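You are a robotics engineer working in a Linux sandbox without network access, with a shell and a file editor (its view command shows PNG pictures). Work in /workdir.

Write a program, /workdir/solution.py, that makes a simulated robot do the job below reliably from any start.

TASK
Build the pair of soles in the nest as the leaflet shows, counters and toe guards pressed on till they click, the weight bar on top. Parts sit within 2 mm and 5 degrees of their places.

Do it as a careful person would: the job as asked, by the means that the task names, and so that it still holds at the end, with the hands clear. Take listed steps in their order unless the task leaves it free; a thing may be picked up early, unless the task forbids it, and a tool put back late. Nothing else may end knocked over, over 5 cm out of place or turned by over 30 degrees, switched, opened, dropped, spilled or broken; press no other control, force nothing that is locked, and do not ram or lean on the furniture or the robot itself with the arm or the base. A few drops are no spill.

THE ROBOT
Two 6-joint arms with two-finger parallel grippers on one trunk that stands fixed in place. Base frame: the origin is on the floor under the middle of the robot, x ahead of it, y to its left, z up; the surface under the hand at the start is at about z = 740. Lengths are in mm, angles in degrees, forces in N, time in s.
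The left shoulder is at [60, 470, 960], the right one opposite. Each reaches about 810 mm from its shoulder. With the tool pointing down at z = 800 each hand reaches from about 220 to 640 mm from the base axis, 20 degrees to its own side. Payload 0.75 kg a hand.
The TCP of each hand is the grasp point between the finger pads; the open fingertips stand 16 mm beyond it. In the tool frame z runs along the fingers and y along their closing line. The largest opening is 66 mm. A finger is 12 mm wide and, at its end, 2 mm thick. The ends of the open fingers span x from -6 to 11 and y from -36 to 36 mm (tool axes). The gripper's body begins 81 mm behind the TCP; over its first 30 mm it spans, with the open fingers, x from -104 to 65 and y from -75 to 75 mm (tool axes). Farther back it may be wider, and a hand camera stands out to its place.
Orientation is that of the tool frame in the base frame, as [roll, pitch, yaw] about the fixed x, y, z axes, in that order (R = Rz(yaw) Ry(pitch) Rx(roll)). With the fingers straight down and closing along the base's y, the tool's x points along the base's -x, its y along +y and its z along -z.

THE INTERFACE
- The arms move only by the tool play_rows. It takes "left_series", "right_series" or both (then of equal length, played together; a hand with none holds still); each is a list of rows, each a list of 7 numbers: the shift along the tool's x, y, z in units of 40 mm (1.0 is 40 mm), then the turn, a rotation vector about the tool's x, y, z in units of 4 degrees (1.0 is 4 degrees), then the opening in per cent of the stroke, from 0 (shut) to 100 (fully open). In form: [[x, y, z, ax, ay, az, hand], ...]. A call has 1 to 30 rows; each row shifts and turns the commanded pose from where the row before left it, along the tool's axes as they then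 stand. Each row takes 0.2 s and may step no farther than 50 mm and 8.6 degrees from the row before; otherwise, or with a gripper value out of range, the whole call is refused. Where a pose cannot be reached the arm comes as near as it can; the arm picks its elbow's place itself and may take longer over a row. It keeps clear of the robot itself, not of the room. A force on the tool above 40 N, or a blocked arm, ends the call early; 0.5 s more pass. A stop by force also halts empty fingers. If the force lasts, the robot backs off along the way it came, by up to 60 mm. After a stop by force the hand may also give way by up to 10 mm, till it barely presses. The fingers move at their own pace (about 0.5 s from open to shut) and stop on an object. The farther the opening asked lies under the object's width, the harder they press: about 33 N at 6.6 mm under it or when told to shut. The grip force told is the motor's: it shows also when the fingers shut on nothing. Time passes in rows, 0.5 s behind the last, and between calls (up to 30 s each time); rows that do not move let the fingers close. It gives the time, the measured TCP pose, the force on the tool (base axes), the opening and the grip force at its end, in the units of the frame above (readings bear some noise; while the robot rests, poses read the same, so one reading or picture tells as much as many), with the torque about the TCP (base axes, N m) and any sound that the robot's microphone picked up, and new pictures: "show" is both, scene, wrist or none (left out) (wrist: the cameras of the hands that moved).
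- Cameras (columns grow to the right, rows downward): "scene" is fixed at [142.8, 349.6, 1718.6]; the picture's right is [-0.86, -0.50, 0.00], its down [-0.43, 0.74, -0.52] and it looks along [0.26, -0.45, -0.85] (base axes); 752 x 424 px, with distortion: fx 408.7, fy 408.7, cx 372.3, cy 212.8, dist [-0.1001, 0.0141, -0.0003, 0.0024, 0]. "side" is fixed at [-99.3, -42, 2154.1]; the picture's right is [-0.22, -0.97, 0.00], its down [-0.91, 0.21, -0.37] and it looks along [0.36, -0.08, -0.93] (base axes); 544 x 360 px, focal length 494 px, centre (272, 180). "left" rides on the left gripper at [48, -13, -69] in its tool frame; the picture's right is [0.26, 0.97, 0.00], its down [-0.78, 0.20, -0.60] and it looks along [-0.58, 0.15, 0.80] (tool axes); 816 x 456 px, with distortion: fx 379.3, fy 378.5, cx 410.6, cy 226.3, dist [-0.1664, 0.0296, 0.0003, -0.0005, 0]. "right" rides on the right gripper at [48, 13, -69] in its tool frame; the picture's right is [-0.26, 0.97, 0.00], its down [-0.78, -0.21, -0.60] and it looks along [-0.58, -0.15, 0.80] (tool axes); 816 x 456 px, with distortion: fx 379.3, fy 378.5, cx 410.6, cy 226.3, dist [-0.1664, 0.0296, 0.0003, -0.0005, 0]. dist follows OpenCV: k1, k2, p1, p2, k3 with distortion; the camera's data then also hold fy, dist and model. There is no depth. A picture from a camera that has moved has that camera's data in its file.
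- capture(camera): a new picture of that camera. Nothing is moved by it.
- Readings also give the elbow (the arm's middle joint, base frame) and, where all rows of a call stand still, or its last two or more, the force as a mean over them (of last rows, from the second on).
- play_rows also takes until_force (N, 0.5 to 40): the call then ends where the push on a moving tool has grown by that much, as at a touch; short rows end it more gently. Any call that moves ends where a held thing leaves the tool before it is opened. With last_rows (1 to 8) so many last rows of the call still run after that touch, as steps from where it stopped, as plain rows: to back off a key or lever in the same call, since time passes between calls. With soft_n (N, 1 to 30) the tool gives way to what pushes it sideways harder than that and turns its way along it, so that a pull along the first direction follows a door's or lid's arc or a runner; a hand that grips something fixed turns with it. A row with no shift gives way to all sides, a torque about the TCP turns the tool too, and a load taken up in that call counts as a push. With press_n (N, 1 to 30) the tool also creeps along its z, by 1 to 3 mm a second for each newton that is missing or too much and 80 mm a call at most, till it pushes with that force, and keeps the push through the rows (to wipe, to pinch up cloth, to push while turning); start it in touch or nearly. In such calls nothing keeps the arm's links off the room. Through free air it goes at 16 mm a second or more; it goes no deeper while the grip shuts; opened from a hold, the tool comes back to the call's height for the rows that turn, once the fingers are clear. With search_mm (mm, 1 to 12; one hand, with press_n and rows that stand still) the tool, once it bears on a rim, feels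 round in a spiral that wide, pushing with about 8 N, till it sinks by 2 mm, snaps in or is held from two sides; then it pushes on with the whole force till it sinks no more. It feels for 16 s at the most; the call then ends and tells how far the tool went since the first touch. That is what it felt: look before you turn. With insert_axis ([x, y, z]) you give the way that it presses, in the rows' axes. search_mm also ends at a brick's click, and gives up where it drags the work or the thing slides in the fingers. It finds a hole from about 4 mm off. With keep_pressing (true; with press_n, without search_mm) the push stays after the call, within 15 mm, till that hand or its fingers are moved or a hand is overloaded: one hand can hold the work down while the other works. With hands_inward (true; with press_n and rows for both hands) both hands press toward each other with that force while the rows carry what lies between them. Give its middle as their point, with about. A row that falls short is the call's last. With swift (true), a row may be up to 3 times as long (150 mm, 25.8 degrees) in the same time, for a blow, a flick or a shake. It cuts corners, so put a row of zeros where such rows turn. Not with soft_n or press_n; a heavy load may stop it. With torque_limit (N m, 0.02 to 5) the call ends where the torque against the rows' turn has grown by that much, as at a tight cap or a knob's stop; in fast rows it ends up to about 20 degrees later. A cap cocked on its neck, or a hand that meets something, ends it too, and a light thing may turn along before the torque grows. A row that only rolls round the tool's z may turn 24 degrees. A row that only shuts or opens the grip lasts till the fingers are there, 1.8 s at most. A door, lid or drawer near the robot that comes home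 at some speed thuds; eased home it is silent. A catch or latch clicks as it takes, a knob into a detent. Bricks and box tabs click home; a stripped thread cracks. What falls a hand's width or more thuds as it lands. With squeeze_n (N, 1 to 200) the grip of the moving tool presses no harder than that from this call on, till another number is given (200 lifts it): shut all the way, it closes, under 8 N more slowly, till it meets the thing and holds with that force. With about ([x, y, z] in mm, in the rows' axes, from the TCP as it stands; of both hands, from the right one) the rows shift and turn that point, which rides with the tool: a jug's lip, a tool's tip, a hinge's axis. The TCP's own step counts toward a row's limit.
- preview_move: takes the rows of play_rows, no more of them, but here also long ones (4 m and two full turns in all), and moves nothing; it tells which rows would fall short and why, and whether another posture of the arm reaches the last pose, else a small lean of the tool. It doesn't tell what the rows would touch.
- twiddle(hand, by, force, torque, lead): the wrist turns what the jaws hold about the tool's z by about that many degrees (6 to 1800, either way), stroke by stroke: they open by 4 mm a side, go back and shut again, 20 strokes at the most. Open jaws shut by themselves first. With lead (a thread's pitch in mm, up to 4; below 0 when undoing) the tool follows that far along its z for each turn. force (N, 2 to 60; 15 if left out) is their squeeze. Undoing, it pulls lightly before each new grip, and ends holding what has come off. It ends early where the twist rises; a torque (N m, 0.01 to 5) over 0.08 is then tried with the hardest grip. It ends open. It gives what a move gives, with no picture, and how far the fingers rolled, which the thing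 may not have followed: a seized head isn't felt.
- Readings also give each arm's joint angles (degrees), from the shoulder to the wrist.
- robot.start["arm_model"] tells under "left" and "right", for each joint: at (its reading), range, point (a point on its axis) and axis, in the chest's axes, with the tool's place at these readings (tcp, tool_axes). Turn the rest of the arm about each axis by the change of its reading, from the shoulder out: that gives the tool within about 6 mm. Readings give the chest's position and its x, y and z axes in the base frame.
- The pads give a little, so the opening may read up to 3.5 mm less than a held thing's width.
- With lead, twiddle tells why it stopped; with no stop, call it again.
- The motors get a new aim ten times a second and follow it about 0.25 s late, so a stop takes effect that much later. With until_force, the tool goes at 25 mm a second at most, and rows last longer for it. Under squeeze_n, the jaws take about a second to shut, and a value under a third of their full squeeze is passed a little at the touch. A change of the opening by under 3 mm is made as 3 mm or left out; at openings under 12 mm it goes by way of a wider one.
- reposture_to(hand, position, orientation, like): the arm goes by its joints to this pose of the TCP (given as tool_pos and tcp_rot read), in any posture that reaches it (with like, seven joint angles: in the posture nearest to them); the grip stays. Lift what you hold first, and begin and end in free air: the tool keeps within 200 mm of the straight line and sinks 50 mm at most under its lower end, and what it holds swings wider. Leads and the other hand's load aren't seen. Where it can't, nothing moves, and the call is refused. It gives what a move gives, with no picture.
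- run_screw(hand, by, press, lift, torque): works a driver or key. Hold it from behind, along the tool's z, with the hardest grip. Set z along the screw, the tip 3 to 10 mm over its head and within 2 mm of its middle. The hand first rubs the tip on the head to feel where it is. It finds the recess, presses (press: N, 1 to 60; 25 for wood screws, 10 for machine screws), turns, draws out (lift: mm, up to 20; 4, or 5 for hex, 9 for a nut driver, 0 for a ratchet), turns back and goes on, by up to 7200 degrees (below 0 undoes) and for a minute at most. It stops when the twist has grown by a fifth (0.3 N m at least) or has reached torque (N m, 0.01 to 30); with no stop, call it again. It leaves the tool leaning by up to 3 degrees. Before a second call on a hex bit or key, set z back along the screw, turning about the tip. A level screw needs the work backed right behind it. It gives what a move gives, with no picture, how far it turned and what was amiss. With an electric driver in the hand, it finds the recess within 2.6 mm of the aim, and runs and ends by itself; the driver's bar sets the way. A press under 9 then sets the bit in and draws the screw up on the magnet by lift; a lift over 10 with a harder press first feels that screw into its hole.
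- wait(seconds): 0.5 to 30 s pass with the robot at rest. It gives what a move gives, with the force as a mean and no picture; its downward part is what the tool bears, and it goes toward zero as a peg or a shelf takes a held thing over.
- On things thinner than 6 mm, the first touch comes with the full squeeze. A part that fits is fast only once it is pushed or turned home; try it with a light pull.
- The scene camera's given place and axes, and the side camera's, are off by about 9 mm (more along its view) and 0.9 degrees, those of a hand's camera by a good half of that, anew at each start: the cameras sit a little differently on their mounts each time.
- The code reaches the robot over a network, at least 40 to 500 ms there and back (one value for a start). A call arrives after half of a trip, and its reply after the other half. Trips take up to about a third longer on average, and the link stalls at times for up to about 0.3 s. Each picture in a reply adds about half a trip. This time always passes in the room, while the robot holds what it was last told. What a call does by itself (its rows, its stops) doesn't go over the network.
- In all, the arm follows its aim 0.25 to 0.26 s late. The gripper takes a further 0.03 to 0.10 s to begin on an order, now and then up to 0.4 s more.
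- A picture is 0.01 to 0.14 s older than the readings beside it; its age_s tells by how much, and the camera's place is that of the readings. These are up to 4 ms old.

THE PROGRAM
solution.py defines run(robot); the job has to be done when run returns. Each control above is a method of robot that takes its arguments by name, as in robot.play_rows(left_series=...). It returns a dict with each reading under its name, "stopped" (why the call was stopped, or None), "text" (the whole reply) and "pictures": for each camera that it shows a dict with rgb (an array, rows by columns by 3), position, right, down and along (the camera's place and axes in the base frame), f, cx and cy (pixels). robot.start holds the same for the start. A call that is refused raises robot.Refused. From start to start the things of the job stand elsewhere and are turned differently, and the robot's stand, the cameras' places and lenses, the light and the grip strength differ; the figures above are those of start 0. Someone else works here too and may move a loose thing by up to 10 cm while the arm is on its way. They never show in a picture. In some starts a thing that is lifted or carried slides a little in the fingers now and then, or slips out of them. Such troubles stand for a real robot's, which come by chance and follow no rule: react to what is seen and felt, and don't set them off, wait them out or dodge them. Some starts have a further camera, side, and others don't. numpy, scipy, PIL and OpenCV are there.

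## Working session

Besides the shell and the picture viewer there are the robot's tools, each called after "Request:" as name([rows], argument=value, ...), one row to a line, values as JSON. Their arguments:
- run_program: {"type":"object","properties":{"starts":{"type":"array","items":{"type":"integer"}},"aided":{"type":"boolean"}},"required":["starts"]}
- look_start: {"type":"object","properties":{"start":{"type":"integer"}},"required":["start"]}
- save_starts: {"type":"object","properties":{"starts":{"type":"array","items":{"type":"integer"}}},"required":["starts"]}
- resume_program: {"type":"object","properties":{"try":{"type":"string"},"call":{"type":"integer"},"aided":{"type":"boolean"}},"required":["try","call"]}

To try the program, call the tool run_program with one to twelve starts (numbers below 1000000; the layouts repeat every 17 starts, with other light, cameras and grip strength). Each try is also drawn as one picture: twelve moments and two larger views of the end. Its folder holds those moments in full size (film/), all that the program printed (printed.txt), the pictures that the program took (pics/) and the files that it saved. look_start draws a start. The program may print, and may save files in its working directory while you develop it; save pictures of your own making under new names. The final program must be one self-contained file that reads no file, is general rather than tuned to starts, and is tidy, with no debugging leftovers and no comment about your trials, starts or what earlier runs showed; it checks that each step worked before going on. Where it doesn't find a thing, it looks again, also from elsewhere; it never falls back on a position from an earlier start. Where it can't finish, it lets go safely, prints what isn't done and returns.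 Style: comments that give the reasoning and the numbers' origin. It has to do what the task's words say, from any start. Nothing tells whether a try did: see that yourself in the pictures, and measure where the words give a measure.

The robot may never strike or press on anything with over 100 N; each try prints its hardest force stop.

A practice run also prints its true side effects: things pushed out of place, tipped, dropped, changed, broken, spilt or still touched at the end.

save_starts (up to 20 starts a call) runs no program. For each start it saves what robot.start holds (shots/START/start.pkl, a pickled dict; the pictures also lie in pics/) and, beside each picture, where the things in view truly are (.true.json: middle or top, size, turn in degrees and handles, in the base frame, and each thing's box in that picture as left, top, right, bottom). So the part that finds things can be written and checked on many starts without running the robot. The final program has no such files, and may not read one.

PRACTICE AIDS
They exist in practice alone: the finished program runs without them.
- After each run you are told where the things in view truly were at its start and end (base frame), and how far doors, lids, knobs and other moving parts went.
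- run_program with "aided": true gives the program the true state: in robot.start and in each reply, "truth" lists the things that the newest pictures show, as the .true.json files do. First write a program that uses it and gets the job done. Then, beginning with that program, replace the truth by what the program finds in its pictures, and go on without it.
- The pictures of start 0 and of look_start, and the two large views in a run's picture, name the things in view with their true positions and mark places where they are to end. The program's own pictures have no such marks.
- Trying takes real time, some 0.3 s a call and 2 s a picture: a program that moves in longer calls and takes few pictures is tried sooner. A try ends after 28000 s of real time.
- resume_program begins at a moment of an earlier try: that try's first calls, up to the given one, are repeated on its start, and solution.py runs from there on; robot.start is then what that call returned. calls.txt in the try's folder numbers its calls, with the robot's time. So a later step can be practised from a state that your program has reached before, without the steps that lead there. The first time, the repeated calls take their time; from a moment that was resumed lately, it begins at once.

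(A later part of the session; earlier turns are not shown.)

View /workdir/tmp/a.png

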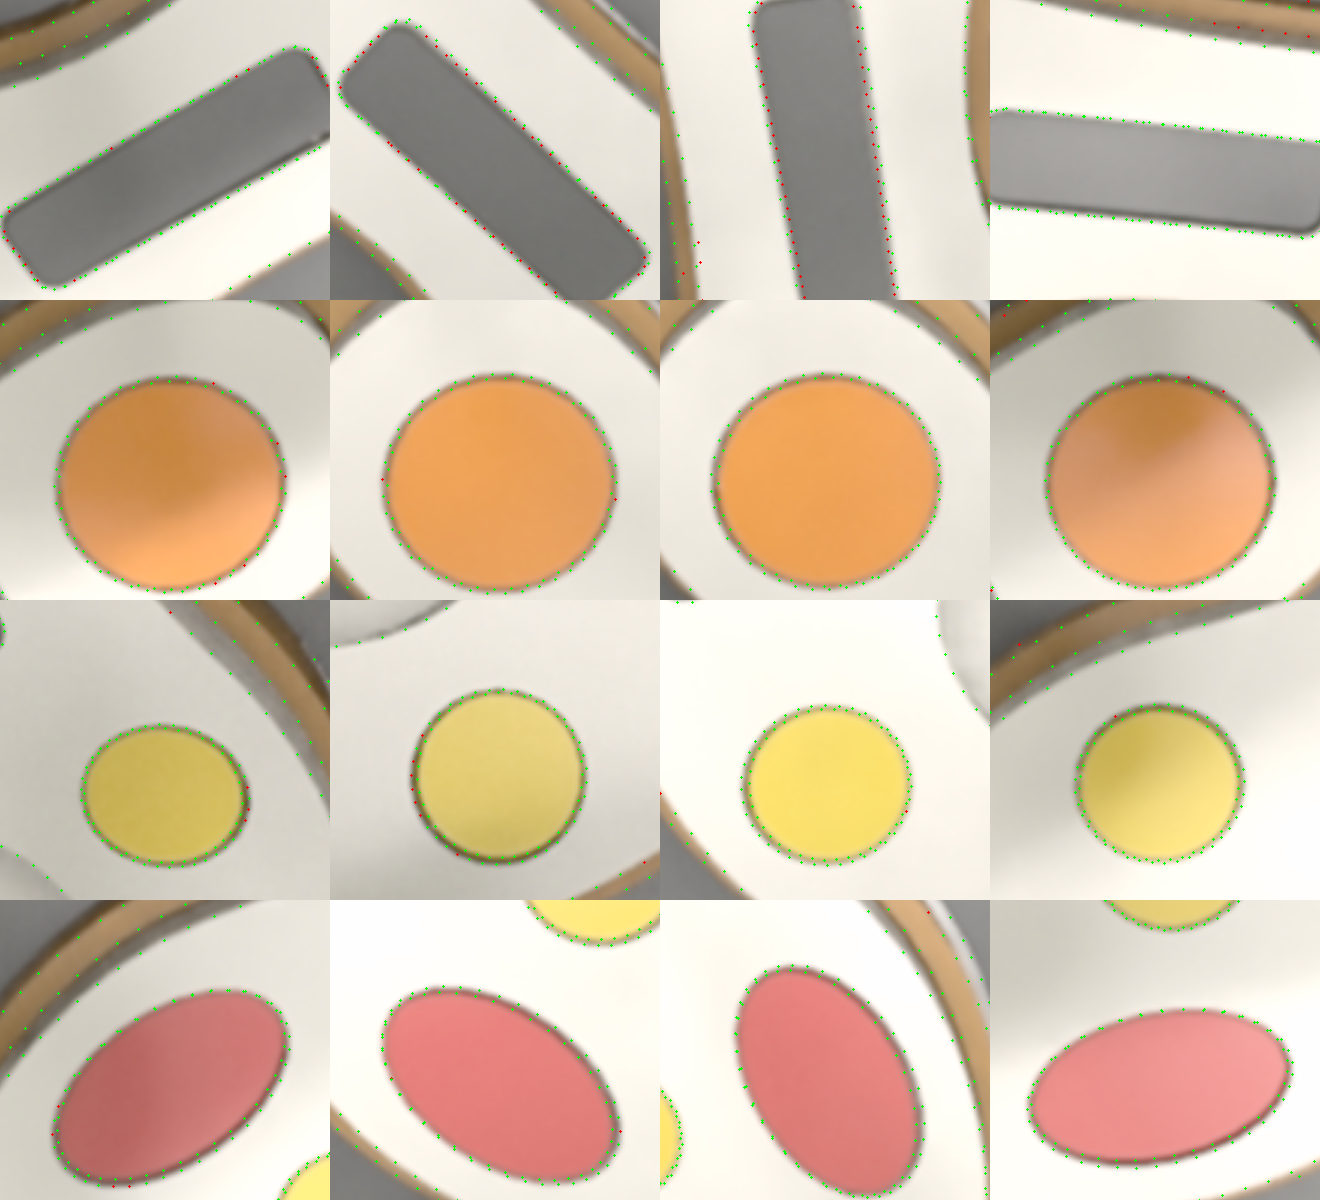

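```bash
cd /workdir; ls; wc -l src/*.py; cat build.py; cat src/a_geom.py src/b_shapes.py
```

```text
base.py
build.py
pics
runs
shots
solution.py
src
src_019
start0
tmp
    83 src/a_geom.py
   144 src/b_shapes.py
   285 src/c_picture.py
    95 src/d_kin.py
   153 src/e_map.py
   264 src/f_arm.py
   125 src/g_find.py
    91 src/h_room.py
   271 src/i_bench.py
   167 src/j_grasp.py
   326 src/k_job.py
  2004 total
import sys,glob,re
s='\n'.join(open(f).read() for f in sorted(glob.glob('/workdir/src/[a-z]_*.py')))
if len(sys.argv)>1: s=s.replace('def run(robot)','def real_run(robot)')+open('/workdir/tmp/logger.py').read()+open(sys.argv[1]).read()
else: s=re.sub(r'(?m)^ *(note|checkpoint)\(.*\)\n','',s)
open('/workdir/solution.py','w').write(s)
compile(s,'solution.py','exec')
import itertools

import cv2
import numpy as np
from scipy.interpolate import CubicSpline
from scipy.spatial import cKDTree

# ---------------------------------------------------------------- geometry
# Poses are 4x4 matrices in mm. A twist is (shift, rotation vector in radians).

DEG = np.pi / 180
TABLE = 740.0
SIDES = {'left': 1, 'right': -1}  # sign of y on that side


def frame(turn=np.eye(3), at=(0, 0, 0)):
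    pose = np.eye(4)
    pose[:3, :3], pose[:3, 3] = turn, at
    return pose


def rotation(vector):
    return cv2.Rodrigues(np.array(vector, float))[0]


def shift(x=0.0, y=0.0, z=0.0):
    return frame(at=(x, y, z))


def flat(x, y, z, yaw=0.0):
    return frame(rotation([0, 0, yaw]), (x, y, z))


def from_twist(twist):
    return frame(rotation(twist[3:]), twist[:3])


def to_twist(pose):
    turn = pose[:3, :3]
    sine = (turn - turn.T)[[2, 0, 1], [1, 2, 0]] / 2
    if np.trace(turn) > 2.9999:  # Rodrigues rounds tiny angles to zero
        return np.r_[pose[:3, 3], sine]
    return np.r_[pose[:3, 3], cv2.Rodrigues(turn.copy())[0].ravel()]


def inverse(pose):
    return frame(pose[:3, :3].T, -pose[:3, :3].T @ pose[:3, 3])


def apply(pose, points):
    return np.asarray(points, float) @ pose[:3, :3].T + pose[:3, 3]


def adjoint(pose):
    """Carries a twist from the pose's own axes into its parent's."""
    turn = pose[:3, :3]
    return np.block([[turn, np.cross(pose[:3, 3], turn.T).T], [np.zeros((3, 3)), turn]])


def yaw_of(pose):
    return np.arctan2(pose[1, 0], pose[0, 0])


def tilt_of(pose):
    return np.arccos(min(1.0, abs(pose[2, 2])))


def wrap(angle, period=2 * np.pi):
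    return (angle + period / 2) % period - period / 2


def norm(vectors):
    return np.linalg.norm(vectors, axis=-1)


def lift(points, z):
    return np.c_[points, np.broadcast_to(z, len(points))]


def spread(shift_mm, turn_deg):
    """Standard deviations of a twist."""
    return np.r_[np.broadcast_to(shift_mm, 3), np.broadcast_to(turn_deg, 3) * DEG]


# ---------------------------------------------------------------- shapes
# All sizes are measured on the parts from hand-camera pictures. A part's frame has its origin
# in the underside, x toward the toe. Soles are given for the right foot; the left is mirrored.

LAST = np.array([  # outline of the midsole, anticlockwise from the heel
    (-95.6, 1.1), (-93.0, -12.5), (-82.2, -21.2), (-68.5, -24.1), (-54.4, -24.4),
    (-40.3, -24.3), (-26.3, -24.2), (-12.2, -24.9), (1.8, -26.4), (15.7, -28.7), (29.4, -32.0),
    (43.3, -34.2), (57.3, -33.4), (70.8, -29.3), (82.7, -22.0), (91.4, -11.0), (95.5, 2.4),
    (92.5, 15.9), (82.3, 25.4), (69.4, 31.0), (55.6, 33.7), (41.6, 33.8), (27.9, 30.8),
    (14.7, 25.7), (1.8, 20.2), (-12.0, 17.6), (-26.1, 17.7), (-39.9, 20.3), (-53.6, 23.7),
    (-67.6, 25.0), (-81.4, 22.8), (-92.6, 14.6)])
LAST_SPLINE = CubicSpline(np.arange(33), np.vstack([LAST, LAST[:1]]), bc_type='periodic')
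POCKET_Y, PIN_Y, PIN_HEIGHT = 50.4, 112.0, 47.5
POCKET_FLOOR, POCKET_DEPTH, OUTSOLE_FLOOR = TABLE + 8.2, 3.6, 4.0
RECESS = {'heel cushion': (-68.3, 0.7), 'shank': (-13.4, -3.5),
          'ball pad': (50.5, 16.3), 'side pad': (41.4, -15.6)}
# Walls: x of their origin on the sole, their ends along the spline, their heights end to end.
WALLS = {'heel counter': (-70, (-5.01, 3.77), (15.1, 23.9, 30.25, 34.05, 32.0, 24.85, 15.2)),
         'toe guard': (80, (12.29, 19.25), (13.0, 17.2, 19.8, 21.1, 20.2, 17.05, 13.1))}


def last(offset, foot='right', at=np.arange(128) / 4):
    """The midsole's outline grown by offset, at the given places along the spline."""
    along = LAST_SPLINE(at, 1)
    outward = along[:, ::-1] * [1, -1] / norm(along)[:, None]
    return (LAST_SPLINE(at) + outward * np.reshape(offset, (-1, 1))) * [1, -SIDES[foot]]


def oval(a, b, count=40):
    angle = np.linspace(0, 2 * np.pi, count, endpoint=False)
    return np.c_[a * np.cos(angle), b * np.sin(angle)]


def box(a, b, corner, step):
    """A rectangle of half sizes a, b with round corners and a point about every step mm."""
    centres = np.array([(1, 1), (-1, 1), (-1, -1), (1, -1), (1, 1)]) * [a - corner, b - corner]
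    points = []
    for k in range(4):
        angle = (k + np.arange(4) / 3) * np.pi / 2
        arc = corner * np.c_[np.cos(angle), np.sin(angle)]
        count = int(norm(centres[k + 1] - centres[k]) / step) + 2
        points += [centres[k] + arc, np.linspace(*centres[k:k + 2], count)[1:-1] + arc[-1]]
    return np.vstack(points)


class Shape:
    """What is needed to draw a thing, to find its edges and to keep the hand off it.

    slices: level cuts (height, contours, whether it is the top face).
    ribs: rows of cross-sections; the outermost point of each lies on the silhouette.
    rims: the edges of the top face.
    """

    def __init__(self, look, slices, ribs, rims=()):
        self.look, self.slices, self.ribs, self.rims = look, slices, ribs, rims
        self.cloud = np.vstack([lift(c, z) for z, contours, _ in slices for c in contours])
        self.height = self.cloud[:, 2].max()
        self.radius = norm(self.cloud[:, :2]).max()
        self.outline = lift(slices[0][1][0], 0)
        self.by_rims = len(rims) > 0
        rows = [rim[:, None] for rim in rims] or ribs
        most = max(row.shape[1] for row in rows)
        rows = [row[:, np.arange(most) % row.shape[1]] for row in rows]
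        self.edge = np.concatenate(rows)
        along = np.concatenate([np.gradient(row, axis=0, edge_order=2) for row in rows])
        self.along = along / norm(along)[..., None]

    def squashed(self, hand, share):
        """The shape of a soft part that a hand presses to this share of its width."""
        def press(points):
            across = hand[:points.shape[-1], 1]
            return points - ((points - hand[:len(across), 3]) @ across)[..., None] * across * (1 - share)

        return Shape(self.look, [(z, [press(c) for c in contours], top)
                                 for z, contours, top in self.slices],
                     [press(rib) for rib in self.ribs], [press(rim) for rim in self.rims])


def slab(look, outline, height, holes=(), floor=-1.0, by_rims=False):
    """An upright prism with holes that reach down to floor, or right through."""
    levels = np.linspace(0, height, int(height / 1.6) + 2)
    slices = [(z, [outline, *(holes if z > floor else ())], z == height) for z in levels]
    ribs = [np.stack([lift(c, 0), lift(c, height)], 1) for c in slices[0][1]]
    return Shape(look, slices, ribs, [lift(c, height) for c in (outline, *holes) if by_rims])


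def midsole(foot):
    cuts = {'heel cushion': oval(15.6, 15.6), 'shank': box(26.7, 7.75, 3.5, 3),
            'ball pad': oval(18.6, 11.15), 'side pad': oval(11.15, 11.15)}
    holes = [(cuts[kind] + RECESS[kind]) * [1, -SIDES[foot]] for kind in cuts]
    return slab('white', last(0, foot), 14, holes, 6, by_rims=True)


def wall_point(kind, foot, along, across, z):
    """Points of a wall, from 0 to 1 along it and across it; z is a function of its height there."""
    origin, ends, heights = WALLS[kind]
    height = CubicSpline(np.linspace(0, 1, len(heights)), heights)(along)
    return lift(last(1.2 + 3.4 * across, foot, np.interp(along, (0, 1), ends)) - [origin, 0],
                z(height))


def wall(kind, foot):
    """A heel counter or toe guard: 3.4 mm thick, round on top, 1.2 mm clear of the midsole.

    The inner face mirrors the table, so its lower edge can't be seen and is left out.
    """
    along = np.linspace(0, 1, 41)
    section = [(0, 1), (0.22, 0.25), (0.5, 0), (0.78, 0.25), (1, 1), (1, np.inf)]
    ribs = [np.stack([wall_point(kind, foot, along, across, lambda h: np.maximum(h - down, 0))
                      for across, down in section], 1)]
    ribs += [np.stack([wall_point(kind, foot, np.full(6, end), across,
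                                  lambda h: np.linspace(1.5, h[0] - 2, 6)) for across in (0, 1)], 1)
             for end in (0, 1)]
    inner, top, outer = ribs[0][:, 0, :2], ribs[0][:, 2, 2], ribs[0][:, 4, :2]
    slices = [(z, [np.vstack([inner[top >= z], outer[top >= z][::-1]])], False)
              for z in np.linspace(0, top.max() - 0.4, int(top.max() / 1.2))]
    return Shape('blue', slices, ribs)


def nest():
    pockets = [last(5.7, foot) + [0, POCKET_Y * y] for foot, y in SIDES.items()]
    plate = slab('plate', box(115, 129, 0.5, 8), POCKET_DEPTH, pockets)
    pins = [(z, [oval(3.5, 3.5, 10) + [0, y]], False)
            for y in (PIN_Y, -PIN_Y) for z in np.linspace(POCKET_DEPTH + 2, PIN_HEIGHT, 15)]
    return Shape('plate', plate.slices + pins, plate.ribs)


SHAPES = {
    'nest': nest(),
    'weight bar': slab('steel', box(11, 125, 0.5, 5), 12,
                       [oval(4.7, 4.7, 20) + [0, y] for y in (PIN_Y, -PIN_Y)], by_rims=True),
    'shank': slab('black', box(26, 7, 3, 2), 4),
    'heel cushion': slab('orange', oval(15, 15), 8),
    'ball pad': slab('red', oval(18, 10.5), 8),
    'side pad': slab('yellow', oval(10.5, 10.5), 8),
}
for _foot in SIDES:
    SHAPES[_foot + ' outsole'] = slab('tan', last(4.6, _foot), 10, [last(0.7, _foot)],
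                                      OUTSOLE_FLOOR, by_rims=True)
    SHAPES[_foot + ' midsole'] = midsole(_foot)
    SHAPES[_foot + ' insole'] = slab('teal', last(-0.75, _foot), 4)

    SHAPES.update({f'{_foot} {kind}': wall(kind, _foot) for kind in WALLS})
```

```bash
cd /workdir; cat src/c_picture.py src/d_kin.py
```

```text
# ---------------------------------------------------------------- pictures

# Lens and nominal mount of the hand cameras, from the robot's data sheet.
LENS = np.array([[379.3, 0, 410.6], [0, 378.5, 226.3], [0, 0, 1]])
DISTORTION = np.array([-0.1664, 0.0296, 0.0003, -0.0005])
COLUMNS, ROWS = 816, 456

# Colours as (log red/green, log blue/green), with the grey table at zero.
CHROMA = {'tan': (0.41, -0.65), 'teal': (-0.5, -0.04), 'blue': (-0.21, 0.55),
          'orange': (0.70, -0.98), 'red': (1.14, -0.07), 'yellow': (0.21, -1.33)}
FINGER = 255  # the fingers' label in a drawing


def nominal_mount(side):
    y = SIDES[side]
    axes = np.array([[0.256 * y, -0.7758, -0.5766], [0.9667, 0.2053 * y, 0.1528 * y],
                     [0, -0.5966, 0.8025]])
    return frame(rotation(cv2.Rodrigues(axes)[0]), (47.8, -12.7 * y, -69.0))


def project(points):
    """Camera coordinates to pixels. Points far outside the view are held at its border."""
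    depth = np.maximum(points[..., 2], 5)
    x, y = np.clip(points[..., 0] / depth, -2, 2), np.clip(points[..., 1] / depth, -1.3, 1.3)
    k1, k2, p1, p2 = DISTORTION
    r2 = x * x + y * y
    gain = 1 + k1 * r2 + k2 * r2 * r2
    u = x * gain + 2 * p1 * x * y + p2 * (r2 + 2 * x * x)
    v = y * gain + 2 * p2 * x * y + p1 * (r2 + 2 * y * y)
    return np.stack([u, v], -1) * np.diag(LENS)[:2] + LENS[:2, 2]


def onto_level(camera, pixels, z):
    """Where the rays of these pixels meet the level z."""
    plain = cv2.undistortPointsIter(np.array(pixels, float).reshape(-1, 1, 2), LENS, DISTORTION,
                                    None, None, (3, 30, 1e-7)).reshape(-1, 2)
    rays = lift(plain, 1) @ camera[:3, :3].T
    return camera[:3, 3] + rays * ((z - camera[2, 3]) / np.minimum(rays[:, 2:], -0.02))


def in_view(pixels, margin=4):
    return ((pixels > margin) & (pixels < [COLUMNS - margin, ROWS - margin])).all(-1)


def at_pixels(image, pixels):
    index = np.clip(np.rint(pixels).astype(int), 0, [COLUMNS - 1, ROWS - 1])
    return image[index[..., 1], index[..., 0]]


def chroma_of(rgb):
    log = np.log(rgb + 6)  # the offset quiets the noise of dark pixels
    return log[..., ::2] - log[..., 1:2]


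def likeness(rgb, look):
    """From 0 to 1, how near the colours are to a coloured look."""
    return np.clip(1.5 - 1.6 * norm(chroma_of(rgb) - CHROMA[look]) / norm(CHROMA[look]), 0, 1)


def colour_of(look):
    red, blue = np.exp(CHROMA.get(look, (0, 0)))
    return np.array([red, 1, blue]) / norm([red, 1, blue])


def finger_corners(opening, back):
    """Corners (finger, corner, back, xyz) of the tapered fingers, back mm behind their tips."""
    back = np.asarray(back, float)
    inner, outer = opening / 2 - 0.1 + 0.1 * back, opening / 2 + 2.15 + 0.43 * back
    far, near = -1.2 - 0.362 * back, 8.6 + 0.203 * back
    return np.array([[np.c_[x, s * y, 16 - back] for x, y in
                      ((far, inner), (near, inner), (near, outer), (far, outer))] for s in (-1, 1)])


def profiles(image, pixels, normals, reach):
    """The image across each edge point, at half pixels."""
    steps = np.arange(-2 * reach, 2 * reach + 1) / 2
    grid = (pixels[:, None] + normals[:, None] * steps[:, None]).astype('f4')
    return steps, cv2.remap(image, grid[..., 0], grid[..., 1], cv2.INTER_LINEAR,
                            borderMode=cv2.BORDER_REPLICATE)


def best_steps(steps, rgb, weights, gate):
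    """The place and strength of the likeliest edge in each profile, near ones preferred.

    An edge is a fall of the colours weighted by weights; gate says how likely it is the right one.
    """
    steps, falls = steps[6:-6], (rgb[:, 5:-7] - rgb[:, 7:-5]) * weights
    slope, row, top = np.maximum(falls.sum(2), 0), np.arange(len(rgb)), len(steps) - 2
    k = (np.sqrt(slope) * gate * np.exp(-0.4 * (steps / steps[-1]) ** 2)).argmax(1).clip(1, top)
    for _ in range(3):
        k = np.clip(k + (slope[row, k + 1] > slope[row, k]) - (slope[row, k - 1] > slope[row, k]),
                    1, top)
    a, b, c = slope[row, k - 1], slope[row, k], slope[row, k + 1]
    peak = np.clip((a - c) / np.minimum(a - 2 * b + c, -1e-9), -1, 1) / 4
    # The lens blurs light, not grey values, so the bright side bleeds over by up to a pixel.
    ratio = np.log((rgb[row, k + 11] + 6) / (rgb[row, k + 1] + 6)).clip(-1.6, 1.6)
    bleed = 0.55 * np.average(ratio, 1, abs(falls[row, k]) + 1e-6)
    return steps[k] + peak + bleed, b * gate[row, k] * (b >= np.maximum(a, c))


def edge_weights(look, behind):
    """Weights of red, green and blue whose sum falls from a look to the one behind it."""
    if look in CHROMA:
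        # Measured square to the background's colour, shadows on the background vanish.
        back = colour_of(behind if behind != look else 'table')
        own = colour_of(look) - back * (back @ colour_of(look))
        return 2 * own / norm(own)
    if look == 'black' and behind in CHROMA:
        return -edge_weights(behind, 'table')
    return np.full(3, 0.57 if look == 'white' else -0.57)


def edge_cues(rgb, shape, backgrounds):
    """The weights and the gate that pick out a shape's edges in profiles that run outward."""
    look = shape.look
    table = {behind: edge_weights(look, behind) for behind in set(backgrounds)}
    weights = np.array([table[behind] for behind in backgrounds])[:, None]
    if look in CHROMA:
        alike = likeness(rgb, look)  # beyond a rim may lie the thing's own, darker side
        return weights, np.clip(2 * (alike[:, :-12] - alike[:, 12:] * (not shape.by_rims)) - 0.4, 0, 1)
    if look == 'steel':  # it may be brighter or darker than what is behind it
        weights = weights * np.sign((rgb[:, 7:-5] - rgb[:, 5:-7]).sum(2, keepdims=True))
    gate = np.clip(2 - norm(chroma_of(rgb[:, :-12])) / 0.2, 0, 1)
    if look == 'black':  # its edge is the first rise, though a recess's rim beyond may be stronger
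        grey = rgb[:, :-12, 1] + 6
        risen = np.maximum.accumulate(grey / np.minimum.accumulate(grey, 1), 1)
        gate *= np.clip((1.35 - risen) / 0.15, 0, 1)
    return weights, gate


class Edges:
    """Points of a shape paired with the picture's edges."""

    def __init__(self, points, pixels, normals, expected, reach):
        self.points, self.pixels, self.normals, self.expected = points, pixels, normals, expected
        self.scale = max(reach / 4, 0.7)  # misses beyond this many pixels count less and less

    def misses(self, seen):
        """Pixels by which the model, at this pose in the camera's frame, lies off the edges."""
        return ((project(apply(seen, self.points)) - self.pixels) * self.normals).sum(1)

    def hits(self, seen):
        """The number of points found where the model has them, to a pixel or a third of a mm."""
        close = np.maximum(1, LENS[0, 0] / 3 / norm(apply(seen, self.points)))
        miss = self.misses(seen)
        rim = np.clip(np.median(np.r_[miss, 0]), -0.6, 0.6)  # from the camera's own blur
        return int((abs(miss - rim) < close).sum())

    def evidence(self, seen):
        """Normal equations for a twist of the thing."""
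        miss, scale = self.misses(seen), self.scale
        slope = np.stack([(self.misses(seen @ shift(*step)) - miss) * 100
                          for step in np.eye(3) / 100], 1)
        # Blur and shadow make a thing look a little larger or smaller. That unknown rim of about
        # 0.4 px is solved for and dropped, lest it be taken for a change of distance.
        rows = np.c_[slope, np.cross(self.points, slope), np.ones(len(miss))]
        # Neighbouring points err alike, so many of them tell little more than a few dozen.
        weight = 1 / (1 + (miss / scale) ** 2) / (0.25 * scale ** 2 * (1 + len(miss) / 40))
        full, pull = rows.T @ (rows * weight[:, None]), rows.T @ (miss * weight)
        link = full[:6, 6] / (full[6, 6] + 1 / 0.4 ** 2)
        return full[:6, :6] - np.outer(link, full[6, :6]), pull[:6] - link * pull[6]


def white_balance(images):
    """The gains that turn the commonest colour, the table's, to grey."""
    pixels = np.vstack([rgb[::4, ::4].reshape(-1, 3) for rgb in images]).astype('f4')
    pixels = pixels[(pixels.min(1) > 50) & (pixels.max(1) < 240)]
    chroma = np.log(pixels[:, ::2] / pixels[:, 1:2])
    common = np.median(chroma, 0)
    for radius in (0.2, 0.1, 0.05, 0.05):
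        common = np.median(chroma[norm(chroma - common) < radius], 0)
    return np.exp([-common[0], 0, -common[1]]).astype('f4')


def find_mount(side, opening, images):
    """The camera's place on the hand, from the outline of the open fingers.

    In the median of several pictures the room blurs away and the fingers stay sharp.
    """
    image = cv2.GaussianBlur(np.median(images, 0).astype('f4'), (0, 0), 0.7)
    lines, outward = [], []
    for sign, finger in zip((-1, 1), finger_corners(opening, np.linspace(0, 36, 19))):
        lines += [finger[0, 1:], finger[2, 1:], np.linspace(*finger[:2, 0], 10)[1:-1]]
        outward += [(-1, 0, 0)] * 18 + [(1, sign, 0)] * 18 + [(0, 0, 1)] * 8
    points, along = np.vstack(lines), np.vstack([np.gradient(line, axis=0) for line in lines])

    def outline(seen):
        pixels = project(apply(seen, points))
        normals = (project(apply(seen, points + along / 100)) - pixels)[:, ::-1] * [1, -1]
        out = project(apply(seen, points + np.divide(outward, 100))) - pixels
        return pixels, normals * (np.sign((normals * out).sum(1)) / norm(normals))[:, None]

    nominal = inverse(nominal_mount(side))
    grid = np.mgrid[-12:13, -12:13, -26:27:2].reshape(3, -1).T  # some 4 times the mounts' scatter
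    pixels, normals = project(apply(nominal, points) + grid[:, None]), outline(nominal)[1]
    log = np.log(image.mean(2) + 10)
    contrast = at_pixels(log, pixels + 5 * normals) - at_pixels(log, pixels - 5 * normals)
    seen = shift(*grid[contrast.clip(-0.5, 0.8).sum(1).argmax()]) @ nominal
    prior = np.diag(spread(8, 0.35) ** -2)
    for reach in (12, 8, 5, 3, 3):
        pixels, normals = outline(seen)
        place, strength = best_steps(*profiles(image, pixels, normals, reach + 3), -0.57,
                                     np.ones((len(points), 4 * reach + 1)))
        found = (strength > 6) & in_view(pixels)
        edges = Edges(points[found], (pixels + normals * place[:, None])[found], normals[found],
                      len(points), reach)
        for _ in range(3):
            weight, pull = edges.evidence(seen)
            pull = pull + prior @ to_twist(inverse(nominal) @ seen)
            seen = seen @ from_twist(-np.linalg.solve(weight + prior, pull))
    return inverse(seen)


class Picture:
    """A hand camera's picture with the arm's readings at that moment."""

    def __init__(self, arm, rgb, joints, opening):
        self.side, self.mount, self.joints, self.opening = arm.side, arm.mount, joints, opening
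        self.wobble, self.found, self.ignored = np.zeros(6), {}, set()
        self.fingers = np.zeros((ROWS, COLUMNS), 'u1')
        for corners in finger_corners(self.opening, np.arange(0, 66, 4)):
            pixels = project(apply(inverse(self.mount), corners)).astype('i4')
            for k in range(pixels.shape[1] - 1):
                cv2.fillConvexPoly(self.fingers, cv2.convexHull(pixels[:, k:k + 2].reshape(-1, 2)),
                                   FINGER)
        self.fingers = cv2.dilate(self.fingers, np.ones((5, 5)))
        self.blind = self.fingers.copy()  # where it is no use searching for parts
        self.image = cv2.GaussianBlur((rgb * arm.balance).astype('f4'), (0, 0), 0.7)

    def table_grey(self):
        pixels = self.image[::8, ::8][self.fingers[::8, ::8] == 0]
        return np.percentile(np.r_[pixels[norm(chroma_of(pixels)) < 0.08, 1], 140], 65)

    def draw(self, camera, scene):
        """Labels of the scene's (thing, pose) pairs: twice their number from 1, plus 1 on top faces.

        The camera looks down, so painting the slices from low to high hides what is behind.
        """
        cuts = []
        for number, (thing, pose) in enumerate(scene, 1):
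            seen = inverse(camera) @ pose
            pixels = project(apply(seen, thing.shape.cloud))
            if not in_view(pixels, -10).any() or seen[2, 3] < -thing.shape.radius:
                continue
            pixels, first = np.rint(pixels * 8).astype('i4'), 0
            for z, contours, top in thing.shape.slices:
                ends = first + np.cumsum([0] + [len(c) for c in contours])
                cuts.append((pose[2, 3] + z, 2 * number + int(top),
                             [pixels[a:b] for a, b in zip(ends, ends[1:])]))
                first = ends[-1]
        labels = np.zeros((ROWS, COLUMNS), 'u1')
        for _, label, polygons in sorted(cuts, key=lambda cut: cut[0]):
            cv2.fillPoly(labels, polygons, label, shift=3)
        return labels | self.fingers

    def edges(self, camera, scene, labels, index, reach):
        """Looks for one thing's visible edges within reach pixels of where the scene has them."""
        shape, seen, number = scene[index][0].shape, inverse(camera) @ scene[index][1], index + 1
        points = apply(seen, shape.edge)
        pixels = project(points)
        along = project(points + shape.along @ seen[:3, :3].T / 100) - pixels
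        normals = along[..., ::-1] * [1, -1] / (norm(along)[..., None] + 1e-12)
        sides = [at_pixels(labels, pixels + normals * step) for step in (-1.9, 1.9)]
        own = [(s == 2 * number + 1) if shape.by_rims else (s // 2 == number) for s in sides]
        normals *= (own[0] * 1 - own[1])[..., None]
        beyond = np.einsum('nkc,nkjc->nkj', normals, pixels[:, None] - pixels[:, :, None]).max(2)
        inside, outside = (at_pixels(labels, pixels + normals * step) for step in (-3.5, 3.5))
        # Far or grazing views of an edge, and edges next to a finger, are left out.
        keep = ((own[0] != own[1]) & (beyond < 0.05) & in_view(pixels) & (norm(points) < 520)
                & (-points @ camera[2, :3] > 0.42 * norm(points))
                & (inside != FINGER) & (outside != FINGER))
        looks = np.array(['table'] + [thing.shape.look for thing, _ in scene] + [''] * FINGER)
        if shape.look == 'black':  # its top is the plate's grey; only its sides stand out there
            keep &= (looks[outside // 2] != 'plate') | (shape.edge[..., 2] == 0)
        keep &= keep.cumsum(1) <= 1 + (shape.edge.shape[1] > 2)
        if not keep.any():
            return Edges(np.zeros((0, 3)), np.zeros((0, 2)), np.zeros((0, 2)), 0, reach)
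        pixels, normals = pixels[keep], normals[keep]
        steps, rgb = profiles(self.image, pixels, normals, reach + 3)
        place, strength = best_steps(steps, rgb, *edge_cues(rgb, shape, looks[outside[keep] // 2]))
        pixels = pixels + normals * place[:, None]
        found = (strength > 4) & (at_pixels(self.fingers, pixels) == 0)
        return Edges(shape.edge[keep][found], pixels[found], normals[found], len(found), reach)


# ---------------------------------------------------------------- kinematics

def read_pose(reply, side):
    roll, pitch, yaw = np.radians(reply[side + '_tcp_rot'])
    turn = rotation([0, 0, yaw]) @ rotation([0, pitch, 0]) @ rotation([roll, 0, 0])
    return frame(turn, reply[side + '_tool_pos'])


def about_y(angle):
    c, s = np.cos(angle), np.sin(angle)
    return np.array([[c, 0, s], [0, 1, 0], [-s, 0, c]])


def about_z(angle):
    c, s = np.cos(angle), np.sin(angle)
    return np.array([[c, -s, 0], [s, c, 0], [0, 0, 1]])


class Linkage:
    """An arm as its motors read it: waist, shoulder, elbow and a wrist of three meeting axes."""

    def __init__(self, start, side):
        model = start['arm_model'][side]
        points = np.array(model['point'])
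        upper = points[3] - points[1]
        self.shoulder = points[1] + start['chest position']
        self.upper, self.fore = norm(upper), norm(points[5] - points[3])
        self.hand = norm(model['tcp'] - points[5])
        # The upper arm is cranked, and leans by that much where the shoulder reads zero.
        rise = points[5] - points[3]
        self.crank = (np.arccos(rise[2] / self.fore) - np.arccos(upper @ rise / self.upper / self.fore)
                      - model['at'][1] * DEG)
        self.low, self.high = np.radians(model['range'])[[0, 1, 3, 4, 5, 6]].T

    def elbow_and_wrist(self, q):
        waist = about_z(q[0])
        elbow = self.shoulder + self.upper * waist @ about_y(q[1] + self.crank)[:, 2]
        return elbow, elbow + self.fore * waist @ about_y(q[1] + q[2])[:, 2]

    def pose(self, q):
        turn = about_z(q[0]) @ about_y(q[1] + q[2]) @ about_z(q[3]) @ about_y(q[4]) @ about_z(q[5])
        return frame(turn, self.elbow_and_wrist(q)[1] + self.hand * turn[:, 2])

    def solve(self, pose):
        """The joints for a pose, with the elbow up and the wrist bent down; None out of reach."""
        x, y, z = pose[:3, 3] - self.hand * pose[:3, 2] - self.shoulder
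        cosine = (x * x + y * y + z * z - self.upper ** 2 - self.fore ** 2) / (
            2 * self.upper * self.fore)
        if abs(cosine) > 1:
            return None
        bend = np.arccos(cosine)
        rise = np.arctan2(np.hypot(x, y), z) - np.arctan2(self.fore * np.sin(bend),
                                                          self.upper + self.fore * cosine)
        waist = np.arctan2(y, x)
        rest = (about_z(waist) @ about_y(rise + bend)).T @ pose[:3, :3]
        return np.array([waist, rise - self.crank, bend + self.crank,
                         np.arctan2(rest[1, 2], rest[0, 2]), np.arccos(np.clip(rest[2, 2], -1, 1)),
                         np.arctan2(rest[2, 1], -rest[2, 0])])


class Calibration:
    """How the true hand differs from the readings: a twist of the arm's base, zero errors of
    joints 2 to 5, and a twist of the hand. Those of joints 1 and 6 are part of the twists."""

    SPREAD = np.r_[spread((8, 8, 3), (0.4, 0.4, 1.5)), np.array([0.5, 0.5, 3, 2]) * DEG,
                   spread((0.7, 0.7, 1), (0.25, 0.25, 4))]

    def __init__(self, linkage):
        self.linkage, self.value, self.prior = linkage, np.zeros(16), np.zeros(16)

    def parts(self, value):
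        shoulder = self.linkage.shoulder
        return (shift(*shoulder) @ from_twist(value[:6]) @ shift(*-shoulder),
                np.r_[0, value[6:10], 0], from_twist(value[10:]))

    def hand(self, joints, change=0.0):
        base, zero, tool = self.parts(self.value + change)
        return base @ self.linkage.pose(joints + zero) @ tool

    def joints(self, hand):
        base, zero, tool = self.parts(self.value)
        joints = self.linkage.solve(inverse(base) @ hand @ inverse(tool))
        return None if joints is None else wrap(joints - zero)

    def slopes(self, joints):
        back = inverse(self.hand(joints))
        return np.array([to_twist(back @ self.hand(joints, d)) for d in np.eye(16) / 1e4]).T * 1e4

    def offset(self):
        return self.value - self.prior

    def correct(self, step):
        self.value = self.value + step
```

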